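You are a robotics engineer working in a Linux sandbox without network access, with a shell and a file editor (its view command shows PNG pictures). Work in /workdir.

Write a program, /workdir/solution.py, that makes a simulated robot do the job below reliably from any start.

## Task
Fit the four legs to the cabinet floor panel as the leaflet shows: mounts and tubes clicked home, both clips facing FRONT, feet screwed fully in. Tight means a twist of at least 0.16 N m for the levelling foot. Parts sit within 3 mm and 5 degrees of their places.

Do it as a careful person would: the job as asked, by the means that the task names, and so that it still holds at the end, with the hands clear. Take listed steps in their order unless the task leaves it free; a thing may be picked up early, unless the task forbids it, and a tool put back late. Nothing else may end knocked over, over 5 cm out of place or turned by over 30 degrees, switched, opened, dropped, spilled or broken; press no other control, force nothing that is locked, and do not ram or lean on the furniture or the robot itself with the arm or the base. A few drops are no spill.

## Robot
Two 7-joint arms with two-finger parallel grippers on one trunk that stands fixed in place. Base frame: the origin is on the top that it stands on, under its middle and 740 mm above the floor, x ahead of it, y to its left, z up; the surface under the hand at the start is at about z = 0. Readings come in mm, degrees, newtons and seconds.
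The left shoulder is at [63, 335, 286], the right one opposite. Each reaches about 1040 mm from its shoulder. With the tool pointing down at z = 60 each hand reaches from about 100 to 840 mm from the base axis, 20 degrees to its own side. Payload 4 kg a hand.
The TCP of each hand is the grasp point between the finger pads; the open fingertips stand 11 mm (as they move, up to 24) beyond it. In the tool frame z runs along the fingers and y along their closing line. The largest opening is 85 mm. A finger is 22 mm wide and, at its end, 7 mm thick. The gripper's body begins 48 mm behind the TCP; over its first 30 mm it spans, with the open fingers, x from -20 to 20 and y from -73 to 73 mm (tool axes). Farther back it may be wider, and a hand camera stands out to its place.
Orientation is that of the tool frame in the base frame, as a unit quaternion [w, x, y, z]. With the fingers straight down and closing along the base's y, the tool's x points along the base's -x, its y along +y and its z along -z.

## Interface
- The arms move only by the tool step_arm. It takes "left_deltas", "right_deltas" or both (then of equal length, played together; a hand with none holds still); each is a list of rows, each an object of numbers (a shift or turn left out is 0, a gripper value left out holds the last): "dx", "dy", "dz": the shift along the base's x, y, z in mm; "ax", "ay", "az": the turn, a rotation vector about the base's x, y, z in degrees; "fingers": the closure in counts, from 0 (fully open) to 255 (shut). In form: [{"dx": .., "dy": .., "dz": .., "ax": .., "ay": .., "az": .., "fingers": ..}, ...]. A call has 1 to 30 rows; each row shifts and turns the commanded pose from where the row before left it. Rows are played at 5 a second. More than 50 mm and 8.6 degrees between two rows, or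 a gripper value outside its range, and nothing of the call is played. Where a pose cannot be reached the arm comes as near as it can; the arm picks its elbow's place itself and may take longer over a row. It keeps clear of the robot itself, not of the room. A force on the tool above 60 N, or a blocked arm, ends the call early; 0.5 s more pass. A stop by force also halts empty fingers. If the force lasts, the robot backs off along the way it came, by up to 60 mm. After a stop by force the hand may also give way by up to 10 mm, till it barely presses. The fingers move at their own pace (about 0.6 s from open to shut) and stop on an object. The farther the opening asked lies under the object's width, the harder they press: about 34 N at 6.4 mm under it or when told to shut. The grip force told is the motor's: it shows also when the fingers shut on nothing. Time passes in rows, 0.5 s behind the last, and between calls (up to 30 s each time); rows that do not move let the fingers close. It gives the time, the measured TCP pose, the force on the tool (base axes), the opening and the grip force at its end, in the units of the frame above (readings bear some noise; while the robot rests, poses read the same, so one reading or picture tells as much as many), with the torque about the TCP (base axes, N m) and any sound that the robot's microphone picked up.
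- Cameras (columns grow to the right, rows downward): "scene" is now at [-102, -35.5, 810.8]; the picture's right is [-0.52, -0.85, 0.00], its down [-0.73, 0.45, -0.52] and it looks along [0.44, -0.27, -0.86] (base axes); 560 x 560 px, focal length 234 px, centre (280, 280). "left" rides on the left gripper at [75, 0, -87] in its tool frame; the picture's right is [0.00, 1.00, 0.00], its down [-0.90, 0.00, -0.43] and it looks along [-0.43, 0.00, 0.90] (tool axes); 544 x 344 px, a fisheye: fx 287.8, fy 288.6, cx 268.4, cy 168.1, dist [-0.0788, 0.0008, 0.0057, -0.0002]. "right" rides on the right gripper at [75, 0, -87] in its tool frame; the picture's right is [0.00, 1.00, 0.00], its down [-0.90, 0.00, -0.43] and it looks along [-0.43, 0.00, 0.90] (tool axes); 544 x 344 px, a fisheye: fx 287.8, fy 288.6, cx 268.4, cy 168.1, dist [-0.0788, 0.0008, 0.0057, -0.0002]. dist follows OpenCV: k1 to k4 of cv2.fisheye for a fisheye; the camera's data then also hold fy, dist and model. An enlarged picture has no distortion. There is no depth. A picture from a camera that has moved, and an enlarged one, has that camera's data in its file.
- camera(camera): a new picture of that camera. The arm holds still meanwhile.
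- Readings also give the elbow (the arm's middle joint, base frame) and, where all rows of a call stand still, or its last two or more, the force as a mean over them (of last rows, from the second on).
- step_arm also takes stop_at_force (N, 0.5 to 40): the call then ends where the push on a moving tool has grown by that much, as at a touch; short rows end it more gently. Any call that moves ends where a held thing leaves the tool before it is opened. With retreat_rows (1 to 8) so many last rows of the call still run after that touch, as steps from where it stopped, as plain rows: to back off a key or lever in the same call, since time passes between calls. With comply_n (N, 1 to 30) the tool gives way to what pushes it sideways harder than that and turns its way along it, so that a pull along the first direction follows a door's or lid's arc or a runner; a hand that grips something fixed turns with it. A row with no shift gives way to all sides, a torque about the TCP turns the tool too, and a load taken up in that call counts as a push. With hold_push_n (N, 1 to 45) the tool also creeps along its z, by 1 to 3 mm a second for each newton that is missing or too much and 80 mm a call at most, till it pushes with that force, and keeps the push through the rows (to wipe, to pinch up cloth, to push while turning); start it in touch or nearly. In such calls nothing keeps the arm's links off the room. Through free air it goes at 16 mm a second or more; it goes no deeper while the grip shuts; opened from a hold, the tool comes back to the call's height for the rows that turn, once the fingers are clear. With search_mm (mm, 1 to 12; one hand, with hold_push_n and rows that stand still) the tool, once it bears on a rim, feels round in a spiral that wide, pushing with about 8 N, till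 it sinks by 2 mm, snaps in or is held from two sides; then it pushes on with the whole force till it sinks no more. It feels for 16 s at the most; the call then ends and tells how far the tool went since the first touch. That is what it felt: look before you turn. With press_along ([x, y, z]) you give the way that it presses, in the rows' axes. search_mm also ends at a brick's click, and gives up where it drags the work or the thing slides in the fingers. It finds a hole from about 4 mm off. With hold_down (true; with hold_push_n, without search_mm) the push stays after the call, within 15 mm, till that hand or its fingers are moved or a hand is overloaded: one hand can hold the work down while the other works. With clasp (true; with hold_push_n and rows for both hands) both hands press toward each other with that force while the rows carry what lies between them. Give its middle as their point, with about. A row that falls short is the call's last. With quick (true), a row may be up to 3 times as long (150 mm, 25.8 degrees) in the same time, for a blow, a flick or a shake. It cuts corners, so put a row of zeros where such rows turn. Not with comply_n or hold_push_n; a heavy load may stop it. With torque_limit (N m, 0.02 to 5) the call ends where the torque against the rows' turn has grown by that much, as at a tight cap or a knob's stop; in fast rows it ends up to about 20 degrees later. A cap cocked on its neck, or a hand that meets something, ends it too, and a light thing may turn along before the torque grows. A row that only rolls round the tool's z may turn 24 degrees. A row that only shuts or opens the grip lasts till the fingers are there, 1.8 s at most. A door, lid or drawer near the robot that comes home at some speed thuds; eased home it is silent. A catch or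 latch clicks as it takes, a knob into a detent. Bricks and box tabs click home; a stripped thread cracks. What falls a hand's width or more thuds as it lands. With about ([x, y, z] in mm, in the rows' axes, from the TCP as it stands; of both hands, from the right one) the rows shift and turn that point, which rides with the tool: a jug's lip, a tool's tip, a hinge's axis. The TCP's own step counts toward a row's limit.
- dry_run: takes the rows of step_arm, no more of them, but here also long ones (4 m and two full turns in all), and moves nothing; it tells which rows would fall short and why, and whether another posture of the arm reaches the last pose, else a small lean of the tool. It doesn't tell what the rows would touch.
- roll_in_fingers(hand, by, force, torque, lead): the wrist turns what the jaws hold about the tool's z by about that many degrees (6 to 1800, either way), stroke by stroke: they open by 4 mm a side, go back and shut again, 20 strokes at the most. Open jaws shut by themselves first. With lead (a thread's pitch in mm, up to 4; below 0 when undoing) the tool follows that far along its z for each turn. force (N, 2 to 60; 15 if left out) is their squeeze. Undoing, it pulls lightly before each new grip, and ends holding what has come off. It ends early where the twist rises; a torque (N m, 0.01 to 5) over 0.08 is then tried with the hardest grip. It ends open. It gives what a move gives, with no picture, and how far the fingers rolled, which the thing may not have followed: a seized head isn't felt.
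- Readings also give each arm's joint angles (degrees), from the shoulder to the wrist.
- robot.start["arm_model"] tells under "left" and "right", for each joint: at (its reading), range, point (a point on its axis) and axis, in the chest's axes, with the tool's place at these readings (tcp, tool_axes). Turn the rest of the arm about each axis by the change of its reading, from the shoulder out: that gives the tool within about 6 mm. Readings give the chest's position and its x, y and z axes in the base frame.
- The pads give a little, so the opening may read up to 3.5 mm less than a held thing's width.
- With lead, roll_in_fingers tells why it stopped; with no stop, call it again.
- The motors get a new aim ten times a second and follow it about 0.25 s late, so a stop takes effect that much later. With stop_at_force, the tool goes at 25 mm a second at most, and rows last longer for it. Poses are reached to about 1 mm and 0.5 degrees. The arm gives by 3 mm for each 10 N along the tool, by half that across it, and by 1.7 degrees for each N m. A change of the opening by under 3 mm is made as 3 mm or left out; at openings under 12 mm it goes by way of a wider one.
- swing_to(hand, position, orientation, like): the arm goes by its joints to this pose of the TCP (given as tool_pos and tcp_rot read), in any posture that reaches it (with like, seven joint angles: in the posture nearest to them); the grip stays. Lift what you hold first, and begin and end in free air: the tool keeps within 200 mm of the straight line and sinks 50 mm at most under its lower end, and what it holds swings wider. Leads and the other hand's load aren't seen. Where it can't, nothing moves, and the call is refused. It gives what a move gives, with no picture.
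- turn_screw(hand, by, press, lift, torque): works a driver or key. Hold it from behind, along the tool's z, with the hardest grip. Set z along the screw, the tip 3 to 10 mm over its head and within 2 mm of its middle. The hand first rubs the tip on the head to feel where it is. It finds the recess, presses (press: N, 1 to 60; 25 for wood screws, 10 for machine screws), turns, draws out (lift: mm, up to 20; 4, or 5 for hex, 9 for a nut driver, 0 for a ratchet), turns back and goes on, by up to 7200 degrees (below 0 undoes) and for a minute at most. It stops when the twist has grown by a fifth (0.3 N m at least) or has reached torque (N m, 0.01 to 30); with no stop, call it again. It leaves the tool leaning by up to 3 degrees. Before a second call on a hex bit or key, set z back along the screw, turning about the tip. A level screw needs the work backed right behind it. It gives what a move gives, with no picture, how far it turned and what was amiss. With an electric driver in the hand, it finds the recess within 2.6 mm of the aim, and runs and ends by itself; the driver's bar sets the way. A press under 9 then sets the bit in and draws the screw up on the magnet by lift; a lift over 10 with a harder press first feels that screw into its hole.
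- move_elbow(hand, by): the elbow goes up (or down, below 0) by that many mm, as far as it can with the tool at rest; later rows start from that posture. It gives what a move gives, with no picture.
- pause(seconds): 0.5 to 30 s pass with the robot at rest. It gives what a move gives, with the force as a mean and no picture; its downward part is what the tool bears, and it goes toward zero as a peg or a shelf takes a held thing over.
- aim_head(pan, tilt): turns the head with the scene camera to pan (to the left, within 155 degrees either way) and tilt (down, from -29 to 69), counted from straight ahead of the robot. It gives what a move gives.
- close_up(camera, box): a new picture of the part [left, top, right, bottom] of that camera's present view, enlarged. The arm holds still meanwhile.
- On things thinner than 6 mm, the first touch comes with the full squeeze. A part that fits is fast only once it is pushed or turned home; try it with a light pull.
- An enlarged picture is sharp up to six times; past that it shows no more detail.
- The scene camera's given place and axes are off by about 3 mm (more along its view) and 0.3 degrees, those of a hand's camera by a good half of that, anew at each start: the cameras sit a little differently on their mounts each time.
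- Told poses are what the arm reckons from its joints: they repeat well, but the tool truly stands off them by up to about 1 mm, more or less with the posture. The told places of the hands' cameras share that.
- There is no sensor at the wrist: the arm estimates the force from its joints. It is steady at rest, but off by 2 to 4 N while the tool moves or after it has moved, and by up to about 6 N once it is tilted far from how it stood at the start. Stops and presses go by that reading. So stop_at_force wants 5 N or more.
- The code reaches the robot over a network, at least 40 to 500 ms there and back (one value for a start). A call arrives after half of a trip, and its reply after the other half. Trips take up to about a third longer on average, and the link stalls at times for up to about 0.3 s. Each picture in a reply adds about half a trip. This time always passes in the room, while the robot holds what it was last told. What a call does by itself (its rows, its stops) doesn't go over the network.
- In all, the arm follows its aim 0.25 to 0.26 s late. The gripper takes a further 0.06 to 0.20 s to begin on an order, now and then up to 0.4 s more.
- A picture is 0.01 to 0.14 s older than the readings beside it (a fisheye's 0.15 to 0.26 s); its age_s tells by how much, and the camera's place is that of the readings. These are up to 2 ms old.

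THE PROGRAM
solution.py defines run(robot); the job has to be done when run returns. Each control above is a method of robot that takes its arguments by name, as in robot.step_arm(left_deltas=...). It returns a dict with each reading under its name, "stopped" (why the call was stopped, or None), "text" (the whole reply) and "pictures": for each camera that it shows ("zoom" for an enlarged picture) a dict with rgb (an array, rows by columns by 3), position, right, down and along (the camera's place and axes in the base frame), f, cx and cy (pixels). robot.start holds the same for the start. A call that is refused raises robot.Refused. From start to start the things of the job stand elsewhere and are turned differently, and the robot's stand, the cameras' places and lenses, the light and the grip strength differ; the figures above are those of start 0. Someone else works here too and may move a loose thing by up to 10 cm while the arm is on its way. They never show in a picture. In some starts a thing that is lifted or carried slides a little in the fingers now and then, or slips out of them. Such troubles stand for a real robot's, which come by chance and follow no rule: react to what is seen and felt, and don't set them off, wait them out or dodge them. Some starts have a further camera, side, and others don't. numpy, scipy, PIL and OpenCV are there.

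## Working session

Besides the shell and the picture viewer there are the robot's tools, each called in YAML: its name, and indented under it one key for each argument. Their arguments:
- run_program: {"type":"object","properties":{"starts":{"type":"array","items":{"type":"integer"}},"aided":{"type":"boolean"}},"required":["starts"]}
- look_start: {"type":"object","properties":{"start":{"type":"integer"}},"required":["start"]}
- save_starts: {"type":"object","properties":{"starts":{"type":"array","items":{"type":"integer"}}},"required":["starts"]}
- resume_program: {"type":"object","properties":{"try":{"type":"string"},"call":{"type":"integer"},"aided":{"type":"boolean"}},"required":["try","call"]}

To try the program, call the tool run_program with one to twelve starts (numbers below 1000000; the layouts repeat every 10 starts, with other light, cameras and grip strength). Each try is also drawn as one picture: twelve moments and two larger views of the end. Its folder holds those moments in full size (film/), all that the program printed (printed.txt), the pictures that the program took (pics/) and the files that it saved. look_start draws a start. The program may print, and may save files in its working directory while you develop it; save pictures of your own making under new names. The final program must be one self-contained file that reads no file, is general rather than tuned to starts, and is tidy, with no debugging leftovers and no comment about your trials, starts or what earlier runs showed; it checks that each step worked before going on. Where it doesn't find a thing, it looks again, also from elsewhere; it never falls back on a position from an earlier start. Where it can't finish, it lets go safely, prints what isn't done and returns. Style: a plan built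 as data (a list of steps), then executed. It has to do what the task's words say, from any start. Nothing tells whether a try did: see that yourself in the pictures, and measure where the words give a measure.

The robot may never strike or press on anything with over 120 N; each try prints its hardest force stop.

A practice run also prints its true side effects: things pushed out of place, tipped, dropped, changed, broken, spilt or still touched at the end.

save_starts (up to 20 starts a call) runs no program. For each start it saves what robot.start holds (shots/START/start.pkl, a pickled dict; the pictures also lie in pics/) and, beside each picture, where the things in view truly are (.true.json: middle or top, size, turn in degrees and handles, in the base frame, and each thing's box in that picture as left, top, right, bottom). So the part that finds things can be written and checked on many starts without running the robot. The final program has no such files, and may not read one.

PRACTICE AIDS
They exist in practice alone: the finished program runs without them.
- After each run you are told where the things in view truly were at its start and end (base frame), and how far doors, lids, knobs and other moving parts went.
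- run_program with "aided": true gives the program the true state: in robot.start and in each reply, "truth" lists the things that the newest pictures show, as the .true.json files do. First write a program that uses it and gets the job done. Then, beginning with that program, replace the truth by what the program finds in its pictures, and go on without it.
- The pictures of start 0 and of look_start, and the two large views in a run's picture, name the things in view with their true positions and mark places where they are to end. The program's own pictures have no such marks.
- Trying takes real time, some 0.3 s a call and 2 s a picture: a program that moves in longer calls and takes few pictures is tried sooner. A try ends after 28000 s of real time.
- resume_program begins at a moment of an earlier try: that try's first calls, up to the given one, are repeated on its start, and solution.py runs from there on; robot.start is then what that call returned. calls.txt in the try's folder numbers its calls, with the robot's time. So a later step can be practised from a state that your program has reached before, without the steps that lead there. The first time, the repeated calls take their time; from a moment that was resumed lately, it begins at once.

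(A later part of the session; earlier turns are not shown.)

```bash
cd /workdir/dev; ls; wc -l src/*; cat src/f_job.py
```

```text
base.py
build.sh
ed.py
lg.sh
lib.py
mont.py
old
ov.sh
rec.sh
sq.sh
src
src_041
src_042
t1.py
t10.py
t11.py
t12.py
t13.py
t14.py
t15.py
t2.py
t20.py
t21.py
t3.py
t30.py
t31.py
t32.py
t33.py
t34.py
t35.py
t36.py
t37.py
t4.py
t40.py
t41.py
t42.py
t43.py
t44.py
t45.py
t46.py
t47.py
t48.py
t49.py
t5.py
t50.py
t6.py
t7.py
t8.py
t9.py
util.py
x_drop.py
x_e1.py
x_e2.py
x_e3.py
x_e4.py
x_e5.py
x_e6.py
x_e7.py
x_log.py
x_model.py
x_res.py
x_survey.py
  121 src/a_geom.py
  292 src/b_models.py
  380 src/c_vision.py
  281 src/d_arm.py
  152 src/e_world.py
  645 src/f_job.py
 1871 total

# ---------------------------------------------------------------- the job

TILTS = (0, 7, -7, 14, -14, 22, -22, 30, -30, 38, -38, 45, -45, 52, -52)  # of a hand that fits a part
ALL_TILTS = tuple(np.arange(-180, 180, 7.5))  # of a hand that turns a part over
SPOTS = [(0, 0), (-80, 0), (0, 95), (0, -95)]  # free places on the panel
ABOVE = 60.0  # the hand looks at a part from this far over its grasp
BARRED = 100.0  # the cost of a pose that must not be used
STROKE = 50.0  # a foot is turned by so much at a time
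TIGHT = 0.35  # N m; well over what the foot needs and well under what unlatches its mount


def crowding(gap):
    return 4 * np.exp(-np.maximum(gap, -5) / 6) + BARRED * (gap < 0)


def cost(arm, poses, opening, obstacles, least=0.0):
    """How awkward each tool pose is for an arm."""
    lifted = poses.copy()
    lifted[..., 2, 3] = np.maximum(poses[..., 2, 3], 205)
    strain = np.maximum(arm.strain(poses), 0.9 * arm.strain(lifted))
    gap = np.full(strain.shape, -5.0)
    gap[strain <= 1] = clearance(poses[strain <= 1], hand_balls(opening), obstacles + [arm.neighbour]) - least
    return 6 * strain ** 2 + crowding(gap)


def barring(costs):
    return np.where(costs < BARRED, costs, np.inf)


def brushing(kind, grip, tilts, poses):
    """For a part at each pose, bars the grasps in which the fingers would meet it on their way down."""
    @lru_cache(None)
    def bars(x, y, z):
        pose = frame(pitch=-np.degrees(np.arctan2(x, np.hypot(y, z))), roll=np.degrees(np.arctan2(y, z)))
        return BARRED * (passing(pose @ grip.choices(tilts)[2], hand_balls(grip.opening), [(kind.shape, pose)]) < -0.7)

    return np.array([bars(*np.round(pose[2, :3], 2)) for pose in poses])


class Job:
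    def __init__(self, robot):
        self.link = Link(robot)
        self.arms = [Arm(self.link, name) for name in ("right", "left")]
        self.world = World([arm.shoulder for arm in self.arms])
        self.arm, self.held, self.hold = self.arms[0], None, None  # the working arm, its part and its grip

    # ------------------------------------------------------------ travelling

    def travel(self, goal, opening=None):
        """Takes the working hand over everything to a pose; more gently with a part in it."""
        arm = self.arm
        if opening is not None and abs(arm.width - opening) > 3:
            arm.grip(opening)
        stop = arm.follow(arm.route(goal, self.world.hazards()), mm=22 if self.held else 40)
        self.check_hold()
        if stop:
            raise Trouble(f"the {arm.name} arm was stopped on its way: {stop}")
        arm.lift_elbow()
        arm.settle(goal, 1.5)
        if arm.off(goal) > 4:
            raise Trouble(f"the {arm.name} hand fell short of its goal")

    def park(self):
        arm = self.arm
        if not arm.parked:
            self.travel(arm.from_polar([45 if arm.name == "left" else -90, 300, 330, 0, 0, 0]))
            if arm.wound > 25:
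                arm.unwind()
            arm.parked = True

    def use(self, arm):
        """Makes an arm the working one, with the other out of its way."""
        if arm is not self.arm:
            self.park()
            self.arm = arm
        if arm.wound > 70:
            self.park()

    def clear_away(self):
        for arm in self.arms[::-1] if self.arm is self.arms[1] else self.arms:
            self.use(arm)
        self.park()

    def fit_arms(self):
        return [arm for arm in self.arms if arm.calibrated]

    def cheapest(self, failure, price):
        """Takes the arm with the least of the costs that `price` gives for it; gives it and that cost's index."""
        arms = self.fit_arms()
        costs = np.array([price(arm) + 2 * (arm is not self.arm) for arm in arms])
        if costs.min() >= BARRED:
            raise Trouble(failure)
        which, index = divmod(costs.argmin(), costs.shape[1])
        self.use(arms[which])
        return self.arm, index

    # ------------------------------------------------------------ finding

    def head_views(self):
        """The head's whole view and three close-ups of the bench, with the hands out of the way."""
        self.clear_away()
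        head = View(self.link.call("camera", camera="scene")["pictures"]["scene"])
        gaze = head.eye - head.pose[:3, 2] * head.eye[2] / head.pose[2, 2]
        patch = gaze + [(x, y, 20) for x in (-300, 300) for y in (-220, 220)]
        pictures = [self.link.close_up("scene", head.picture, head.pose, patch + (0, y, 0), 90) for y in (0, 380, -380)]
        limbs = [limb for arm in self.arms for limb in arm.limbs()]
        return head, [View(picture, blockers=limbs) for picture in pictures]

    def hand_views(self):
        """Views of the bench from each hand, from high up, one after the other."""
        for arm, bearings in zip(self.arms, ((-105, -55, 0, 55), (0, -55))):
            for bearing, tilt in product(bearings, (0, -25)):
                self.use(arm)
                self.travel(arm.from_polar([bearing, 350, 310, 0, tilt, 0]), 85)
                yield arm.look()

    def survey(self):
        """Finds the panel, the leaflet and the loose parts."""
        world, waiting, (overview, close_ups) = self.world, [], self.head_views()
        for view in chain(close_ups, self.hand_views()):
            waiting.append(view)
            if world.panel is None:
                panel = find_panel(view)
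                if panel is None:
                    continue
                world.set_panel(panel)
                leaflet, score = find_leaflet(overview, panel)
                world.leaflet = leaflet if score > 0.4 else None
            while waiting:
                world.take_in(waiting.pop())
            if all(world.missing(kind) <= 0 for kind in KINDS):
                break
        if world.panel is None:
            raise Trouble("the panel was not found")
        world.infer_holders()
        world.note_surroundings(close_ups)

    def lookouts(self, place, distance, points=None):
        """Two views of a place from different sides, with the hand that gets there best."""
        options, hazards = [], self.world.hazards() + self.world.outskirts
        yaws, tilts, backs = (values.ravel() for values in np.meshgrid(np.arange(0, 360, 15), (-15, 0, 15, 30), (0, 110)))
        for arm in self.fit_arms():
            poses = tool((0, 0, 0), yaws, tilts)
            camera = poses @ arm.mounting
            poses[:, :3, 3] = place - camera[:, :3, 3] - (distance + backs[:, None]) * camera[:, :3, 2]
            costs = cost(arm, poses, 85, hazards, 15) + lean_of(camera @ FINGERS_DOWN) / 15 + backs / 20
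            pairs = costs[:, None] + costs + np.maximum(35 - between(camera[:, None, :3, 2], camera[:, :3, 2]), 0)
            best = list(divmod(pairs.argmin(), len(poses)))
            options.append((pairs.min() + 6 * (arm is not self.arm), arm, poses[best]))
        awkward, arm, poses = min(options, key=FIRST)
        for pose in poses if awkward < BARRED else ():
            with suppress(Trouble):
                self.use(arm)
                self.travel(pose, 85)
                yield arm.look(points)

    def inspect(self, kind, place, floor=0.0):
        """Looks closely from two sides for a part that lies in any way; tells whether it is there."""
        views = list(self.lookouts(place, 270, place + grid(75, 75)))
        for view in views:
            view.blockers += self.world.things(place, 200)
        pose, score = locate(views, kind, place, floor) if views else (None, 0.0)
        if score > 0.45:
            self.world.loose.append(Part(kind, pose, strayed=True))
        return score > 0.45

    def glances(self, near):
        """Views in which a lost part may show, each with how remote a find in it may be."""
        yield from ((view, 300) for view in self.lookouts(near, 370))
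        yield from ((view, 400) for view in self.head_views()[1])
        for step, reach in ((170, 500), (340, 900)):
            for shift in ((0, -step, 0), (0, step, 0), (-step / 2, 0, 0), (step / 2, 0, 0)):
                yield from ((view, reach) for view in self.lookouts(near + shift, 370))

    def look_round(self, kind, near):
        """Looks for a part anew, round a place first and then farther and farther off."""
        near, finds, tried = np.r_[near[:2], LYING], [], []
        for view, reach in self.glances(near):
            view.blockers += self.world.things(near, 2000)
            finds += [(self.world.remoteness(place, near), place) for place in Ground(view, kind, near, reach).blobs()]
            for remoteness, place in sorted(finds, key=FIRST):
                if remoteness < reach and len(tried) < 16 and all(np.linalg.norm(place - old) > 25 for old in tried):
                    tried.append(place)
                    if self.inspect(kind, place):
                        return

    def sight(self, shape, guess, spread, slack, least, pivot=0.0, blockers=()):
        """The pose of a thing that stands within `slack` of a guess, from a close-up; else None."""
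        points = apply(guess, shape.table[::4, :3])
        view = self.arm.look(np.vstack([points + (x, y, 0) for x in (-slack, slack) for y in (-slack, slack)]))
        view.blockers += blockers
        turns = np.array((0, -8, 8, -16, 16) if spread[5] > 5 else (0,))
        poses = frame(guess[:3, 3], turns) @ shifted(guess, -guess[:3, 3])
        starts = search(view, shape, poses, grid(slack, 2.0), 2)
        pose, score, count = refit([view], shape, starts + [guess], spread, frame(apply(starts[0], pivot * UP)))
        return pose if score > least and count > shape.least / 2 else None

    def calibrate(self, name):
        """Finds how a hand's camera sits, by looking at holes or at a mount from several sides."""
        arm, world, options = next(arm for arm in self.arms if arm.name == name), self.world, []
        targets = [(HOLE_PAIR, site.pose, 0) for site in world.sites.values()]
        for shape, pose, top in targets + [(MOUNT.shape, part.pose, MOUNT.top) for part in world.lying(MOUNT)]:
            yaws = arm.polar(tool(pose[:3, 3], 0))[0] + np.arange(-115, 116, 10)
            poses = tool(apply(pose, np.outer(top + np.array([120, 70]), UP))[:, None], yaws)
            free = np.flatnonzero(cost(arm, poses, 85, world.obstacles(), 10).max(0) < BARRED)
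            if len(free) > 8:
                chosen = poses[[0, 1, 0, 1], free[np.linspace(len(free) - 1, 0, 4).astype(int)]]
                options.append((arm.strain(chosen).max() - len(free) / 6 + (top > 0), chosen, shape, pose))
        for _, poses, shape, pose in sorted(options, key=FIRST):
            views, points = [], apply(pose, shape.table[::4, :3])
            self.use(arm)
            for goal in poses:
                self.travel(goal, 85)
                views.append(arm.look(np.vstack([points + (x, y, 0) for x in (-10, 10) for y in (-10, 10)])))
            correction = calibrate(views, shape, search(views[0], shape, [pose], grid(12, 2.0))[0])
            if correction is not None:
                arm.mounting, arm.calibrated = arm.mounting @ correction, True
                return
        if arm is self.arms[0]:
            raise Trouble(f"the {name} camera could not be calibrated")

    # ------------------------------------------------------------ choosing grasps

    def place_costs(self, arm, kind, site, grasps):
        """For each of the part's like turns and each grasp: the tool's last pose and its cost."""
        poses = (site.home(kind) @ frame(yaw=np.array(kind.turns)))[:, None] @ grasps
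        return poses, cost(arm, poses, kind.grip.opening, self.world.obstacles(site))

    def best_grasps(self, kind, poses, site, but=None):
        """For a part at each pose: the cost, the arm and the grasp that bring it to a site best."""
        jaws, tilts, grasps = kind.grip.choices(TILTS)
        opening, obstacles, options = kind.grip.opening, self.world.obstacles(but), []
        extras = brushing(kind, kind.grip, TILTS, poses)
        for arm in self.fit_arms():
            placing = self.place_costs(arm, kind, site, grasps)[1].min(0) + abs(tilts) / 8 + kind.blindness(jaws, tilts)
            rows = [placing + extra + cost(arm, pose @ grasps, opening, obstacles)
                    for pose, extra in zip(poses, extras)]
            options.append([(row.min() + 2 * (arm is not self.arm), arm, grasps[row.argmin()]) for row in rows])
        return [min(ways, key=FIRST) for ways in zip(*options)]

    def choose(self, parts, site):
        """The part for a site, such that the other parts suit the other sites too; its best grasp."""
        kind = parts[0].kind
        sites = [site] + [other for other in self.world.sites.values()
                          if other is not site and kind in other.needs and kind not in other.kinds]
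        options = [[self.best_grasps(kind, [part.pose], place, part)[0] for part in parts] for place in sites]
        costs = np.minimum([[option[0] for option in row] for row in options], BARRED)
        costs[0] += [(2 + 60 * part.strayed) * part.tries - 150 * part.strayed - 1000 for part in parts]
        index = linear_sum_assignment(costs)[1][0]
        return parts[index], options[0][index]

    def regrasps(self, kind, site, but=None):
        """How hard it is to bring a part to a site, laying it down on the panel as often as needed.

        Gives the free poses on the panel, the cost from each, and that from each grasp of each hand and grip.
        """
        spots = self.world.panel @ frame(np.c_[SPOTS, np.zeros(len(SPOTS))])
        poses = (spots[:, None] @ np.vstack(kind.tumbles(30))).reshape(-1, 4, 4)
        corners = np.c_[kind.shape.corners[::2], np.zeros(len(kind.shape.corners[::2]))]
        poses = poses[clearance(poses, corners, [part.obstacle() for part in self.world.parts(but)] + self.world.robot) > 6]
        toppling = 3.0 * (apply(poses, kind.shape.middle)[:, 2] > PANEL_TOP + 33)
        prospects = barring(np.array([option[0] for option in self.best_grasps(kind, poses, site, but)])) + toppling
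        obstacles, holds, onward = self.world.obstacles(but), {}, {}
        for grip in kind.grips:
            grasps, bars = grip.choices(ALL_TILTS)[2], brushing(kind, grip, ALL_TILTS, poses)
            for arm in self.fit_arms():
                holds[arm, grip] = barring(bars + [cost(arm, pose @ grasps, grip.opening, obstacles, -1) for pose in poses])
< truncated lines 339-428 >
...se).middle)

    def set_aside(self, site):
        """Lays the held part on the panel, so that it can be gripped anew."""
        places, prospects, _ = self.regrasps(self.held.kind, site)
        self.lay_down(self.resting_place(self.held, self.arm, self.hold, inverse(self.arm.load[1]), places, prospects))

    def let_go(self, height):
        """Opens the fingers and rises."""
        arm = self.arm
        self.held, arm.load = None, None
        arm.grip(self.hold.opening)
        arm.move(raised(arm.pose, height), mm=20)

    def recover(self, kind, place):
        """Looks for a part that fell at a place: on the leg there, if it can stay on one, then all round."""
        homes = [Part(kind, site.home(kind)) for site in self.world.sites.values() if kind not in site.kinds]
        if not any(self.inspect(kind, home.middle, home.pose[2, 3] - 12) for home in homes
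                   if kind in (CLIP, FOOT) and apart(home.pose, frame(place)) < 25):
            self.look_round(kind, place)

    def check_hold(self):
        """Notices a part that has left the fingers, and looks for it."""
        arm = self.arm
        if self.held:
            if arm.width < self.hold.width - 8 or arm.reading("finger_force") < 5:
                kind, self.held, arm.load = self.held.kind, None, None
                place = arm.pose[:3, 3]
                arm.move(raised(arm.pose, 30), mm=15)
                self.recover(kind, place)
                raise Trouble(f"the {kind.name} slipped out of the fingers")

    def sight_load(self, first=False):
        """Measures how the part sits in the fingers."""
        arm, kind = self.arm, self.held.kind
        guess = arm.pose @ arm.load[1]
        points = apply(guess, kind.shape.table[::4, :3])
        axes = arm.pose.copy()
        axes[:3, 3] = apply(guess, kind.grip.centre)
        spread, score = [2, 0.7, 2, 0.5, 3, 0.01 if kind is FOOT else 5], 0.0
        for slides in ((0,), range(0, 36, 5)):
            if score < 0.55:
                view = arm.look(np.vstack([points + 6 * UP, points - (12 + slides[-1]) * UP]), load=False)
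                turns = np.arange(-45, 45, 7.5) if kind is TUBE and (first or len(slides) > 1) else (0,)
                guesses = [raised(guess, -slide) @ frame(yaw=turn) for slide in slides for turn in turns]
                pose, score, _ = refit([view], kind.shape, guesses, spread, axes)
        if score < 0.4:
            raise Trouble(f"the {kind.name} in the fingers could not be made out")
        arm.load = (kind.shape, inverse(arm.pose) @ pose)

    # ------------------------------------------------------------ fitting

    def placement(self, site):
        """The turn of the held part on its site that suits the arm best, or None."""
        arm, kind = self.arm, self.held.kind
        poses, costs = self.place_costs(arm, kind, site, inverse(arm.load[1])[None])
        costs = costs[:, 0] + abs(arm.polar(poses[:, 0])[:, 3] - arm.polar(arm.pose)[3]) / 120
        return kind.turns[np.argmin(costs)] if costs.min() < BARRED else None

    def goal(self, site, turn):
        return site.home(self.held.kind) @ frame(yaw=turn) @ inverse(self.arm.load[1])

    def viewpoint(self, site, goal):
        """A pose near the site from which the camera sees its mouth past the held part."""
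        arm, kind = self.arm, self.held.kind
        shape, pose = site.target()
        ahead = frame(yaw=yaw_of(goal @ FINGERS_DOWN))
        options = []
        for shift in [(x, y, z) for x in (0, -35, -55, -75, -95) for y in (0, -45, 45) for z in (25, 55)]:
            candidate = shifted(goal, apply(ahead, shift) + kind.entry * UP)
            view = View(arm.lens, candidate @ arm.mounting, arm.blockers(candidate))
            rows = view.edges(shape, pose)[0]
            seen = rows[rows[:, 2] > shape.table[:, 2].max() - 1, 11].sum()
            hindrance = cost(arm, candidate, kind.grip.width, self.world.obstacles(), 12)
            options.append((seen, hindrance + np.linalg.norm(shift) / 60, candidate))
        most = max(option[0] for option in options) + 1e-9
        return min(options, key=lambda option: option[1] - 15 * option[0] / most)[2]

    def sight_site(self, site):
        """Measures where the mouth of a site is."""
        shape, pose = site.target()
        spread = [2, 2, 0.7, 0.01, 0.01, 0.01 if TUBE in site.kinds else 2]
        found = self.sight(shape, pose, spread, 10, 0.4)
        if found is None:
            raise Trouble("the place for the part could not be made out")
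        moved = found @ inverse(pose) @ site.pose
        site.pose = frame(np.r_[moved[:2, 3], PANEL_TOP], yaw_of(moved))

    def sink(self, height):
        """Lowers the held part to a height of the TCP, feeling round if it catches; tells if it got there."""
        arm, entered = self.arm, height + self.held.kind.entry - 4
        arm.move(raised(arm.pose, -12), mm=1.2, stop_at_force=8)
        self.check_hold()
        if arm.pose[2, 3] > entered:
            arm.push(12, search_mm=2.5)
        if height + 4.5 < arm.pose[2, 3] < entered:
            arm.move(raised(arm.pose, height - 3 - arm.pose[2, 3]), mm=2.5, stop_at_force=15)
        self.check_hold()
        return arm.pose[2, 3] < height + 4.5

    def insert(self, site):
        """Brings the held part into its place and clicks it home."""
        arm, kind = self.arm, self.held.kind
        turn = self.placement(site)
        if turn is None or self.hold is not kind.grip or self.held.tries > 4:
            self.set_aside(site)
            raise Trouble(f"the {kind.name} has to be gripped anew")
        self.held.tries += 1
        self.travel(self.viewpoint(site, self.goal(site, turn)))
        self.sight_load()
        self.sight_site(site)
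        goal = self.goal(site, turn)
        hover = raised(goal, kind.entry + 4)
        arm.follow(np.array([arm.pose, raised(hover, 14), hover]), mm=12)
        arm.settle(hover)
        self.check_hold()
        seated = self.sink(goal[2, 3])
        if seated and kind.push:
            arm.press(kind.push, self.world.latches + 1)
            seated = self.link.latches > self.world.latches
        if not seated:
            arm.move(raised(arm.pose, hover[2, 3] + 16 - arm.pose[2, 3]), mm=6)
            self.check_hold()
            raise Trouble(f"the {kind.name} did not go home")
        self.let_go(kind.entry + ABOVE - 10 if kind is CLIP else ABOVE)
        site.kinds.append(kind)

    def relatch(self, site):
        """Clicks a leg home again if it has been heard to unlatch."""
        if self.link.latches >= self.world.latches:
            return
        kind, grip = (TUBE, SIDE_GRIP) if TUBE in site.kinds else (MOUNT, MOUNT.grip)
        jaws, tilts, grasps = grip.choices(np.arange(-70, 71, 5))
        ways = (site.home(kind) @ grasps)[:, None] @ frame(np.outer([-110, -70, -35, 0], UP))
        obstacles = self.world.obstacles(None if kind is TUBE else site)
        arm, index = self.cheapest("the unlatched leg cannot be reached", lambda arm: (
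            cost(arm, ways, grip.opening, obstacles, 2).max(1) + abs(tilts) / 10))
        self.travel(ways[index, 0], grip.opening)
        if not arm.move(ways[index, -1], mm=6, stop_at_force=8):
            arm.settle(ways[index, -1])
            arm.grip(0)
            if abs(arm.width - grip.width) < 3:
                arm.press(kind.push, self.world.latches)
                self.link.latches = self.world.latches  # what gives no click under the whole force is home
            arm.grip(grip.opening)
        arm.move(ways[index, 0], mm=12)
        if self.link.latches < self.world.latches:
            raise Trouble("the leg is not latched")

    def face_clip(self, site):
        """Sees how a seated clip faces, and turns it to FRONT if it is off."""
        home = site.home(CLIP)
        views = list(self.lookouts(apply(home, (-25, 0, CLIP.top)), 200, home[:3, 3] + grid(35, 35) + 15 * UP))
        for view in views:
            view.blockers += [(part.kind.shape, part.pose) for part in self.world.parts() if part.kind is not CLIP]
        guesses = home @ frame(yaw=np.arange(-180, 180, 10))
        pose, score, _ = refit(views, CLIP.shape, guesses, [1, 1, 1, 0.01, 0.01, 5], home) if views else (home, 0, 0)
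        if score < 0.3:
            raise Trouble("the clip could not be made out")
        turns = np.linspace(wrap(yaw_of(pose) - yaw_of(home)), 0, 24)
        if abs(turns[0]) > 3:
            ways = home @ frame(yaw=turns) @ CLIP.grip.choices(TILTS)[2][:, None]
            arm, index = self.cheapest("the turned clip cannot be reached", lambda arm: (
                cost(arm, ways, CLIP.grip.opening, self.world.obstacles(site)).max(1)
                + lean_of(ways[:, 0] @ FINGERS_DOWN) / 4))
            self.hold = CLIP.grip
            self.travel(raised(ways[index, 0], CLIP.entry + 20), CLIP.grip.opening)
            if not arm.move(ways[index, 0], mm=5, stop_at_force=10):
                arm.settle(ways[index, 0])
                arm.grip(0)
                arm.follow(ways[index], degrees=3)
                arm.settle(ways[index, -1])
            self.let_go(CLIP.entry + 20)
            raise Trouble("the clip had to be turned to FRONT")

    def fit_part(self, kind, name):
        site = self.world.sites[name]
        if kind not in site.kinds:
            if self.held is None:
                if CLIP in site.kinds:
                    self.face_clip(site)
                self.pick(kind, site)
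            self.use(self.arm)
            self.insert(site)
        self.relatch(site)

    # ------------------------------------------------------------ screwing

    def stroke_path(self, site, first, last, tilt):
        """The tool's poses on a site's foot from one yaw to another."""
        return site.home(FOOT) @ FOOT.grip.grasp(np.linspace(first, last, 2 + int(abs(last - first) / 4)), tilt)

    def turn_foot(self, site, jaw, span, tilt, pace, limit=None):
        """Turns the gripped foot on, bearing down; gives the yaw reached and whether the twist stopped it."""
        arm, options = self.arm, {"torque_limit": limit} if limit else {}
        stop = arm.follow(self.stroke_path(site, jaw, jaw - span, tilt), mm=10, degrees=pace,
                          hold_push_n=8, press_along=DOWN, **options)
        turned = float(wrap(jaw + yaw_of(site.pose) - yaw_of(arm.pose)))
        site.turned += turned
        return jaw - turned, bool(stop) and "torque" in stop

    def stroke(self, site, first, tilt, careful):
        """One stroke, there and back; tells whether it met the thread's end and whether the foot is tight."""
        arm, twist = self.arm, 0.0
        arm.settle(self.stroke_path(site, first, first, tilt)[0])
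        slack = arm.twist() if careful else 0.0
        arm.grip(0 if careful else FOOT.grip.width - 4)
        span, pace, limit = (23, 0.8, TIGHT) if careful else (STROKE, 8, TIGHT + 0.05)
        jaw, met = self.turn_foot(site, first, span, tilt, pace, limit)
        for _ in range(12 if met and careful else 0):
            twist = arm.twist()
            if twist - slack > TIGHT + 0.1:
                break
            jaw = self.turn_foot(site, jaw, 0.5, tilt, pace)[0]
        arm.grip(FOOT.grip.width + 9)
        if met and careful and twist - arm.twist() > TIGHT:
            return True, True
        arm.follow(np.concatenate([[arm.pose], self.stroke_path(site, jaw, first, tilt)[1:]]))
        return met, False

    def screw(self, name):
        """Turns a foot in till it is tight. Short strokes with the jaws along the mount's plate keep that latched."""
        site = self.world.sites[name]
        self.fit_part(FOOT, name)
        if site.tight:
            return
        jaws, tilts, _ = FOOT.grip.choices(TILTS)
        poses = site.pose @ frame((FOOT.seat - THREAD_LENGTH) * UP) @ FOOT.grip.grasp(
            jaws[:, None] + STROKE * np.array([-0.6, 0, 0.6]), tilts[:, None])
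        arm, index = self.cheapest("the foot cannot be reached", lambda arm: (
            cost(arm, poses, FOOT.grip.opening, self.world.obstacles(site), 8).max(1)
            + abs(tilts) / 3 + 6 * abs(np.sin(np.radians(jaws)))))
        first, tilt, self.hold = jaws[index] + STROKE / 2, tilts[index], FOOT.grip
        self.travel(raised(site.home(FOOT) @ FOOT.grip.grasp(jaws[index], tilt), 40), FOOT.grip.opening)
        pose = self.sight(FOOT.standing, site.home(FOOT), [2, 2, 5, 1, 1, 0.01], 6, 0.45, FOOT.top)
        if pose is None:
            if not site.turned:
                site.kinds.remove(FOOT)
                self.recover(FOOT, site.pose[:3, 3])
            raise Trouble("the foot was not seen on its leg")
        site.pose = shifted(site.pose, (apply(pose, FOOT.top * UP) - site.pose[:3, 3]) * [1, 1, 0])
        if site.turned:
            site.turned = (PANEL_TOP + FOOT.seat - pose[2, 3]) / THREAD_PITCH * 360
        arm.move(site.home(FOOT) @ FOOT.grip.grasp(first, tilt), mm=10)
        met = False
        while not site.tight and site.turned < THREAD_TURN + 540 and self.link.latches >= self.world.latches:
            met, site.tight = self.stroke(site, first, tilt, met or site.turned > THREAD_TURN - 110)
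            site.tight &= site.turned > THREAD_TURN - 270
        self.let_go(40)
        self.relatch(site)
        if not site.tight:
            raise Trouble("the foot is not tight yet")

    def give_up(self):
        """Sets down what the hand holds and takes the hands away."""
        if self.held:
            with suppress(Trouble):
                self.set_aside(self.world.sites["back left"])
        with suppress(Trouble):
            if self.held:
                self.arm.move(raised(self.arm.pose, -self.arm.pose[2, 3]), mm=4, stop_at_force=6)
                self.let_go(ABOVE)
            self.clear_away()


PLAN = ([("find the panel and the parts", Job.survey, ())]
        + [(f"calibrate the {name} hand's camera", Job.calibrate, (name,)) for name in ("left", "right")]
        + [(f"click the {name} {kind.name} home", Job.fit_part, (kind, name)) for kind in (MOUNT, TUBE) for name in SITES]
        + [(f"slide the {name} clip on", Job.fit_part, (CLIP, name)) for name in SITES if name.startswith("front")]
        + [step for name in SITES for step in ((f"set the {name} foot in", Job.fit_part, (FOOT, name)),
                                               (f"screw the {name} foot tight", Job.screw, (name,)))]
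        + [("take the hands away", Job.clear_away, ())])


def run(robot):
    job = Job(robot)
    for number, (title, action, arguments) in enumerate(PLAN):
        for _ in range(14):
            try:
                action(job, *arguments)
                break
            except (Trouble, ValueError) as trouble:
                print(f"{title}: {trouble}")
        else:
            job.give_up()
            print("Not done: " + "; ".join(step[0] for step in PLAN[number:]))
            return
    print("All four legs are fitted.")
```

```bash
cd /workdir/dev; sed -n 250,345p src/f_job.py
```

```text
        index = linear_sum_assignment(costs)[1][0]
        return parts[index], options[0][index]

    def regrasps(self, kind, site, but=None):
        """How hard it is to bring a part to a site, laying it down on the panel as often as needed.

        Gives the free poses on the panel, the cost from each, and that from each grasp of each hand and grip.
        """
        spots = self.world.panel @ frame(np.c_[SPOTS, np.zeros(len(SPOTS))])
        poses = (spots[:, None] @ np.vstack(kind.tumbles(30))).reshape(-1, 4, 4)
        corners = np.c_[kind.shape.corners[::2], np.zeros(len(kind.shape.corners[::2]))]
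        poses = poses[clearance(poses, corners, [part.obstacle() for part in self.world.parts(but)] + self.world.robot) > 6]
        toppling = 3.0 * (apply(poses, kind.shape.middle)[:, 2] > PANEL_TOP + 33)
        prospects = barring(np.array([option[0] for option in self.best_grasps(kind, poses, site, but)])) + toppling
        obstacles, holds, onward = self.world.obstacles(but), {}, {}
        for grip in kind.grips:
            grasps, bars = grip.choices(ALL_TILTS)[2], brushing(kind, grip, ALL_TILTS, poses)
            for arm in self.fit_arms():
                holds[arm, grip] = barring(bars + [cost(arm, pose @ grasps, grip.opening, obstacles, -1) for pose in poses])
        for _ in range(3):
            for hold, costs in holds.items():
                alike = (costs + prospects[:, None]).min(0).reshape(len(ALL_TILTS), len(kind.turns), -1)
                onward[hold] = np.broadcast_to(alike.min(1, keepdims=True), alike.shape).ravel()
                prospects = np.minimum(prospects, (costs + onward[hold]).min(1) + toppling + 15)
        return poses, prospects, onward

    def resting_place(self, part, arm, grip, grasp, places, prospects):
        """The best of the places for laying down a part that is held in a grasp."""
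        poses = places[:, None] @ frame(yaw=np.array(part.kind.turns))
        costs = barring(cost(arm, poses @ grasp, grip.opening, self.world.obstacles(part), -1.5))
        if np.isinf(costs).all():
            raise Trouble(f"there is no place for the {part.kind.name}")
        return poses.reshape(-1, 4, 4)[np.argmin(costs + np.minimum(prospects, 1000)[:, None])]

    # ------------------------------------------------------------ picking and setting down

    def pick(self, kind, site):
        """Takes a part in the grip that fits it; a part that lies ill for that is turned over."""
        if not self.world.lying(kind):
            self.look_round(kind, site.pose[:3, 3])
        if not self.world.lying(kind):
            raise Trouble(f"no {kind.name} was found")
        part, (awkward, arm, grasp) = self.choose(self.world.lying(kind), site)
        part.tries += 1
        if awkward >= BARRED:
            self.turn_over(part, site)
            raise Trouble(f"the {kind.name} had to be laid down another way")
        self.take(part, arm, kind.grip, grasp)
        self.sight_load(first=True)

    def turn_over(self, part, site):
        """Takes a part in any way that it can be taken and lays it down so that it suits better."""
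        places, prospects, onward = self.regrasps(part.kind, site, part)
        things, best = self.world.things(part.middle, 250), (np.inf,)
        for (arm, wide), rest in onward.items():
            for grip, tightness in ((wide, 0), (wide.narrow(), 6)):
                grasps = grip.choices(ALL_TILTS)[2]
                costs = barring(cost(arm, part.pose @ grasps, grip.opening, self.world.fixtures(), -1)) + tightness + rest
                for index in np.flatnonzero(costs < best[0]):
                    gap = passing(part.pose @ grasps[index], hand_balls(grip.opening), things) + 1
                    best = min(best, (costs[index] + barring(crowding(gap)), arm, grip, grasps[index]), key=FIRST)
        if len(best) == 1:
            raise Trouble(f"the {part.kind.name} cannot be reached")
        place = self.resting_place(part, *best[1:], places, prospects)
        self.take(part, *best[1:])
        self.lay_down(place)

    def take(self, part, arm, grip, grasp):
        """Looks at a part once more, grips it and lifts it."""
        kind, upright = part.kind, lean_of(part.pose) < 10
        self.use(arm)
        self.travel(raised(part.pose @ grasp, ABOVE), grip.opening)
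        spread = [2, 2, 5 if kind is FOOT and upright else 1, 0.01, 0.01, 0.01 if upright and len(kind.turns) > 2 else 6]
        pose = self.sight(kind.standing if upright else kind.shape, part.pose, spread, 14, 0.45 if upright else 0.35)
        if pose is None:
            self.world.loose.remove(part)
            self.look_round(kind, part.middle)
            raise Trouble(f"the {kind.name} was not where it had been seen")
        part.pose = pose
        goal = pose @ grasp
        arm.move(raised(goal, ABOVE - 10), rest=0)
        stop = arm.move(goal, mm=5, stop_at_force=12)
        if not stop:
            arm.settle(goal, 0.8)
            arm.grip(0)
        self.world.loose.remove(part)
        self.held, self.hold, arm.load = part, grip, (kind.shape, inverse(arm.pose) @ pose)
        if stop or abs(arm.width - grip.width + 0.7) > 3:
            self.let_go(ABOVE)
            self.find_again(kind, part.middle, part.tries)
            raise Trouble(f"the fingers missed the {kind.name}")
        arm.move(raised(arm.pose, 40), mm=8)
        self.check_hold()

    def find_again(self, kind, place, tries=0):
        if self.inspect(kind, place):
```

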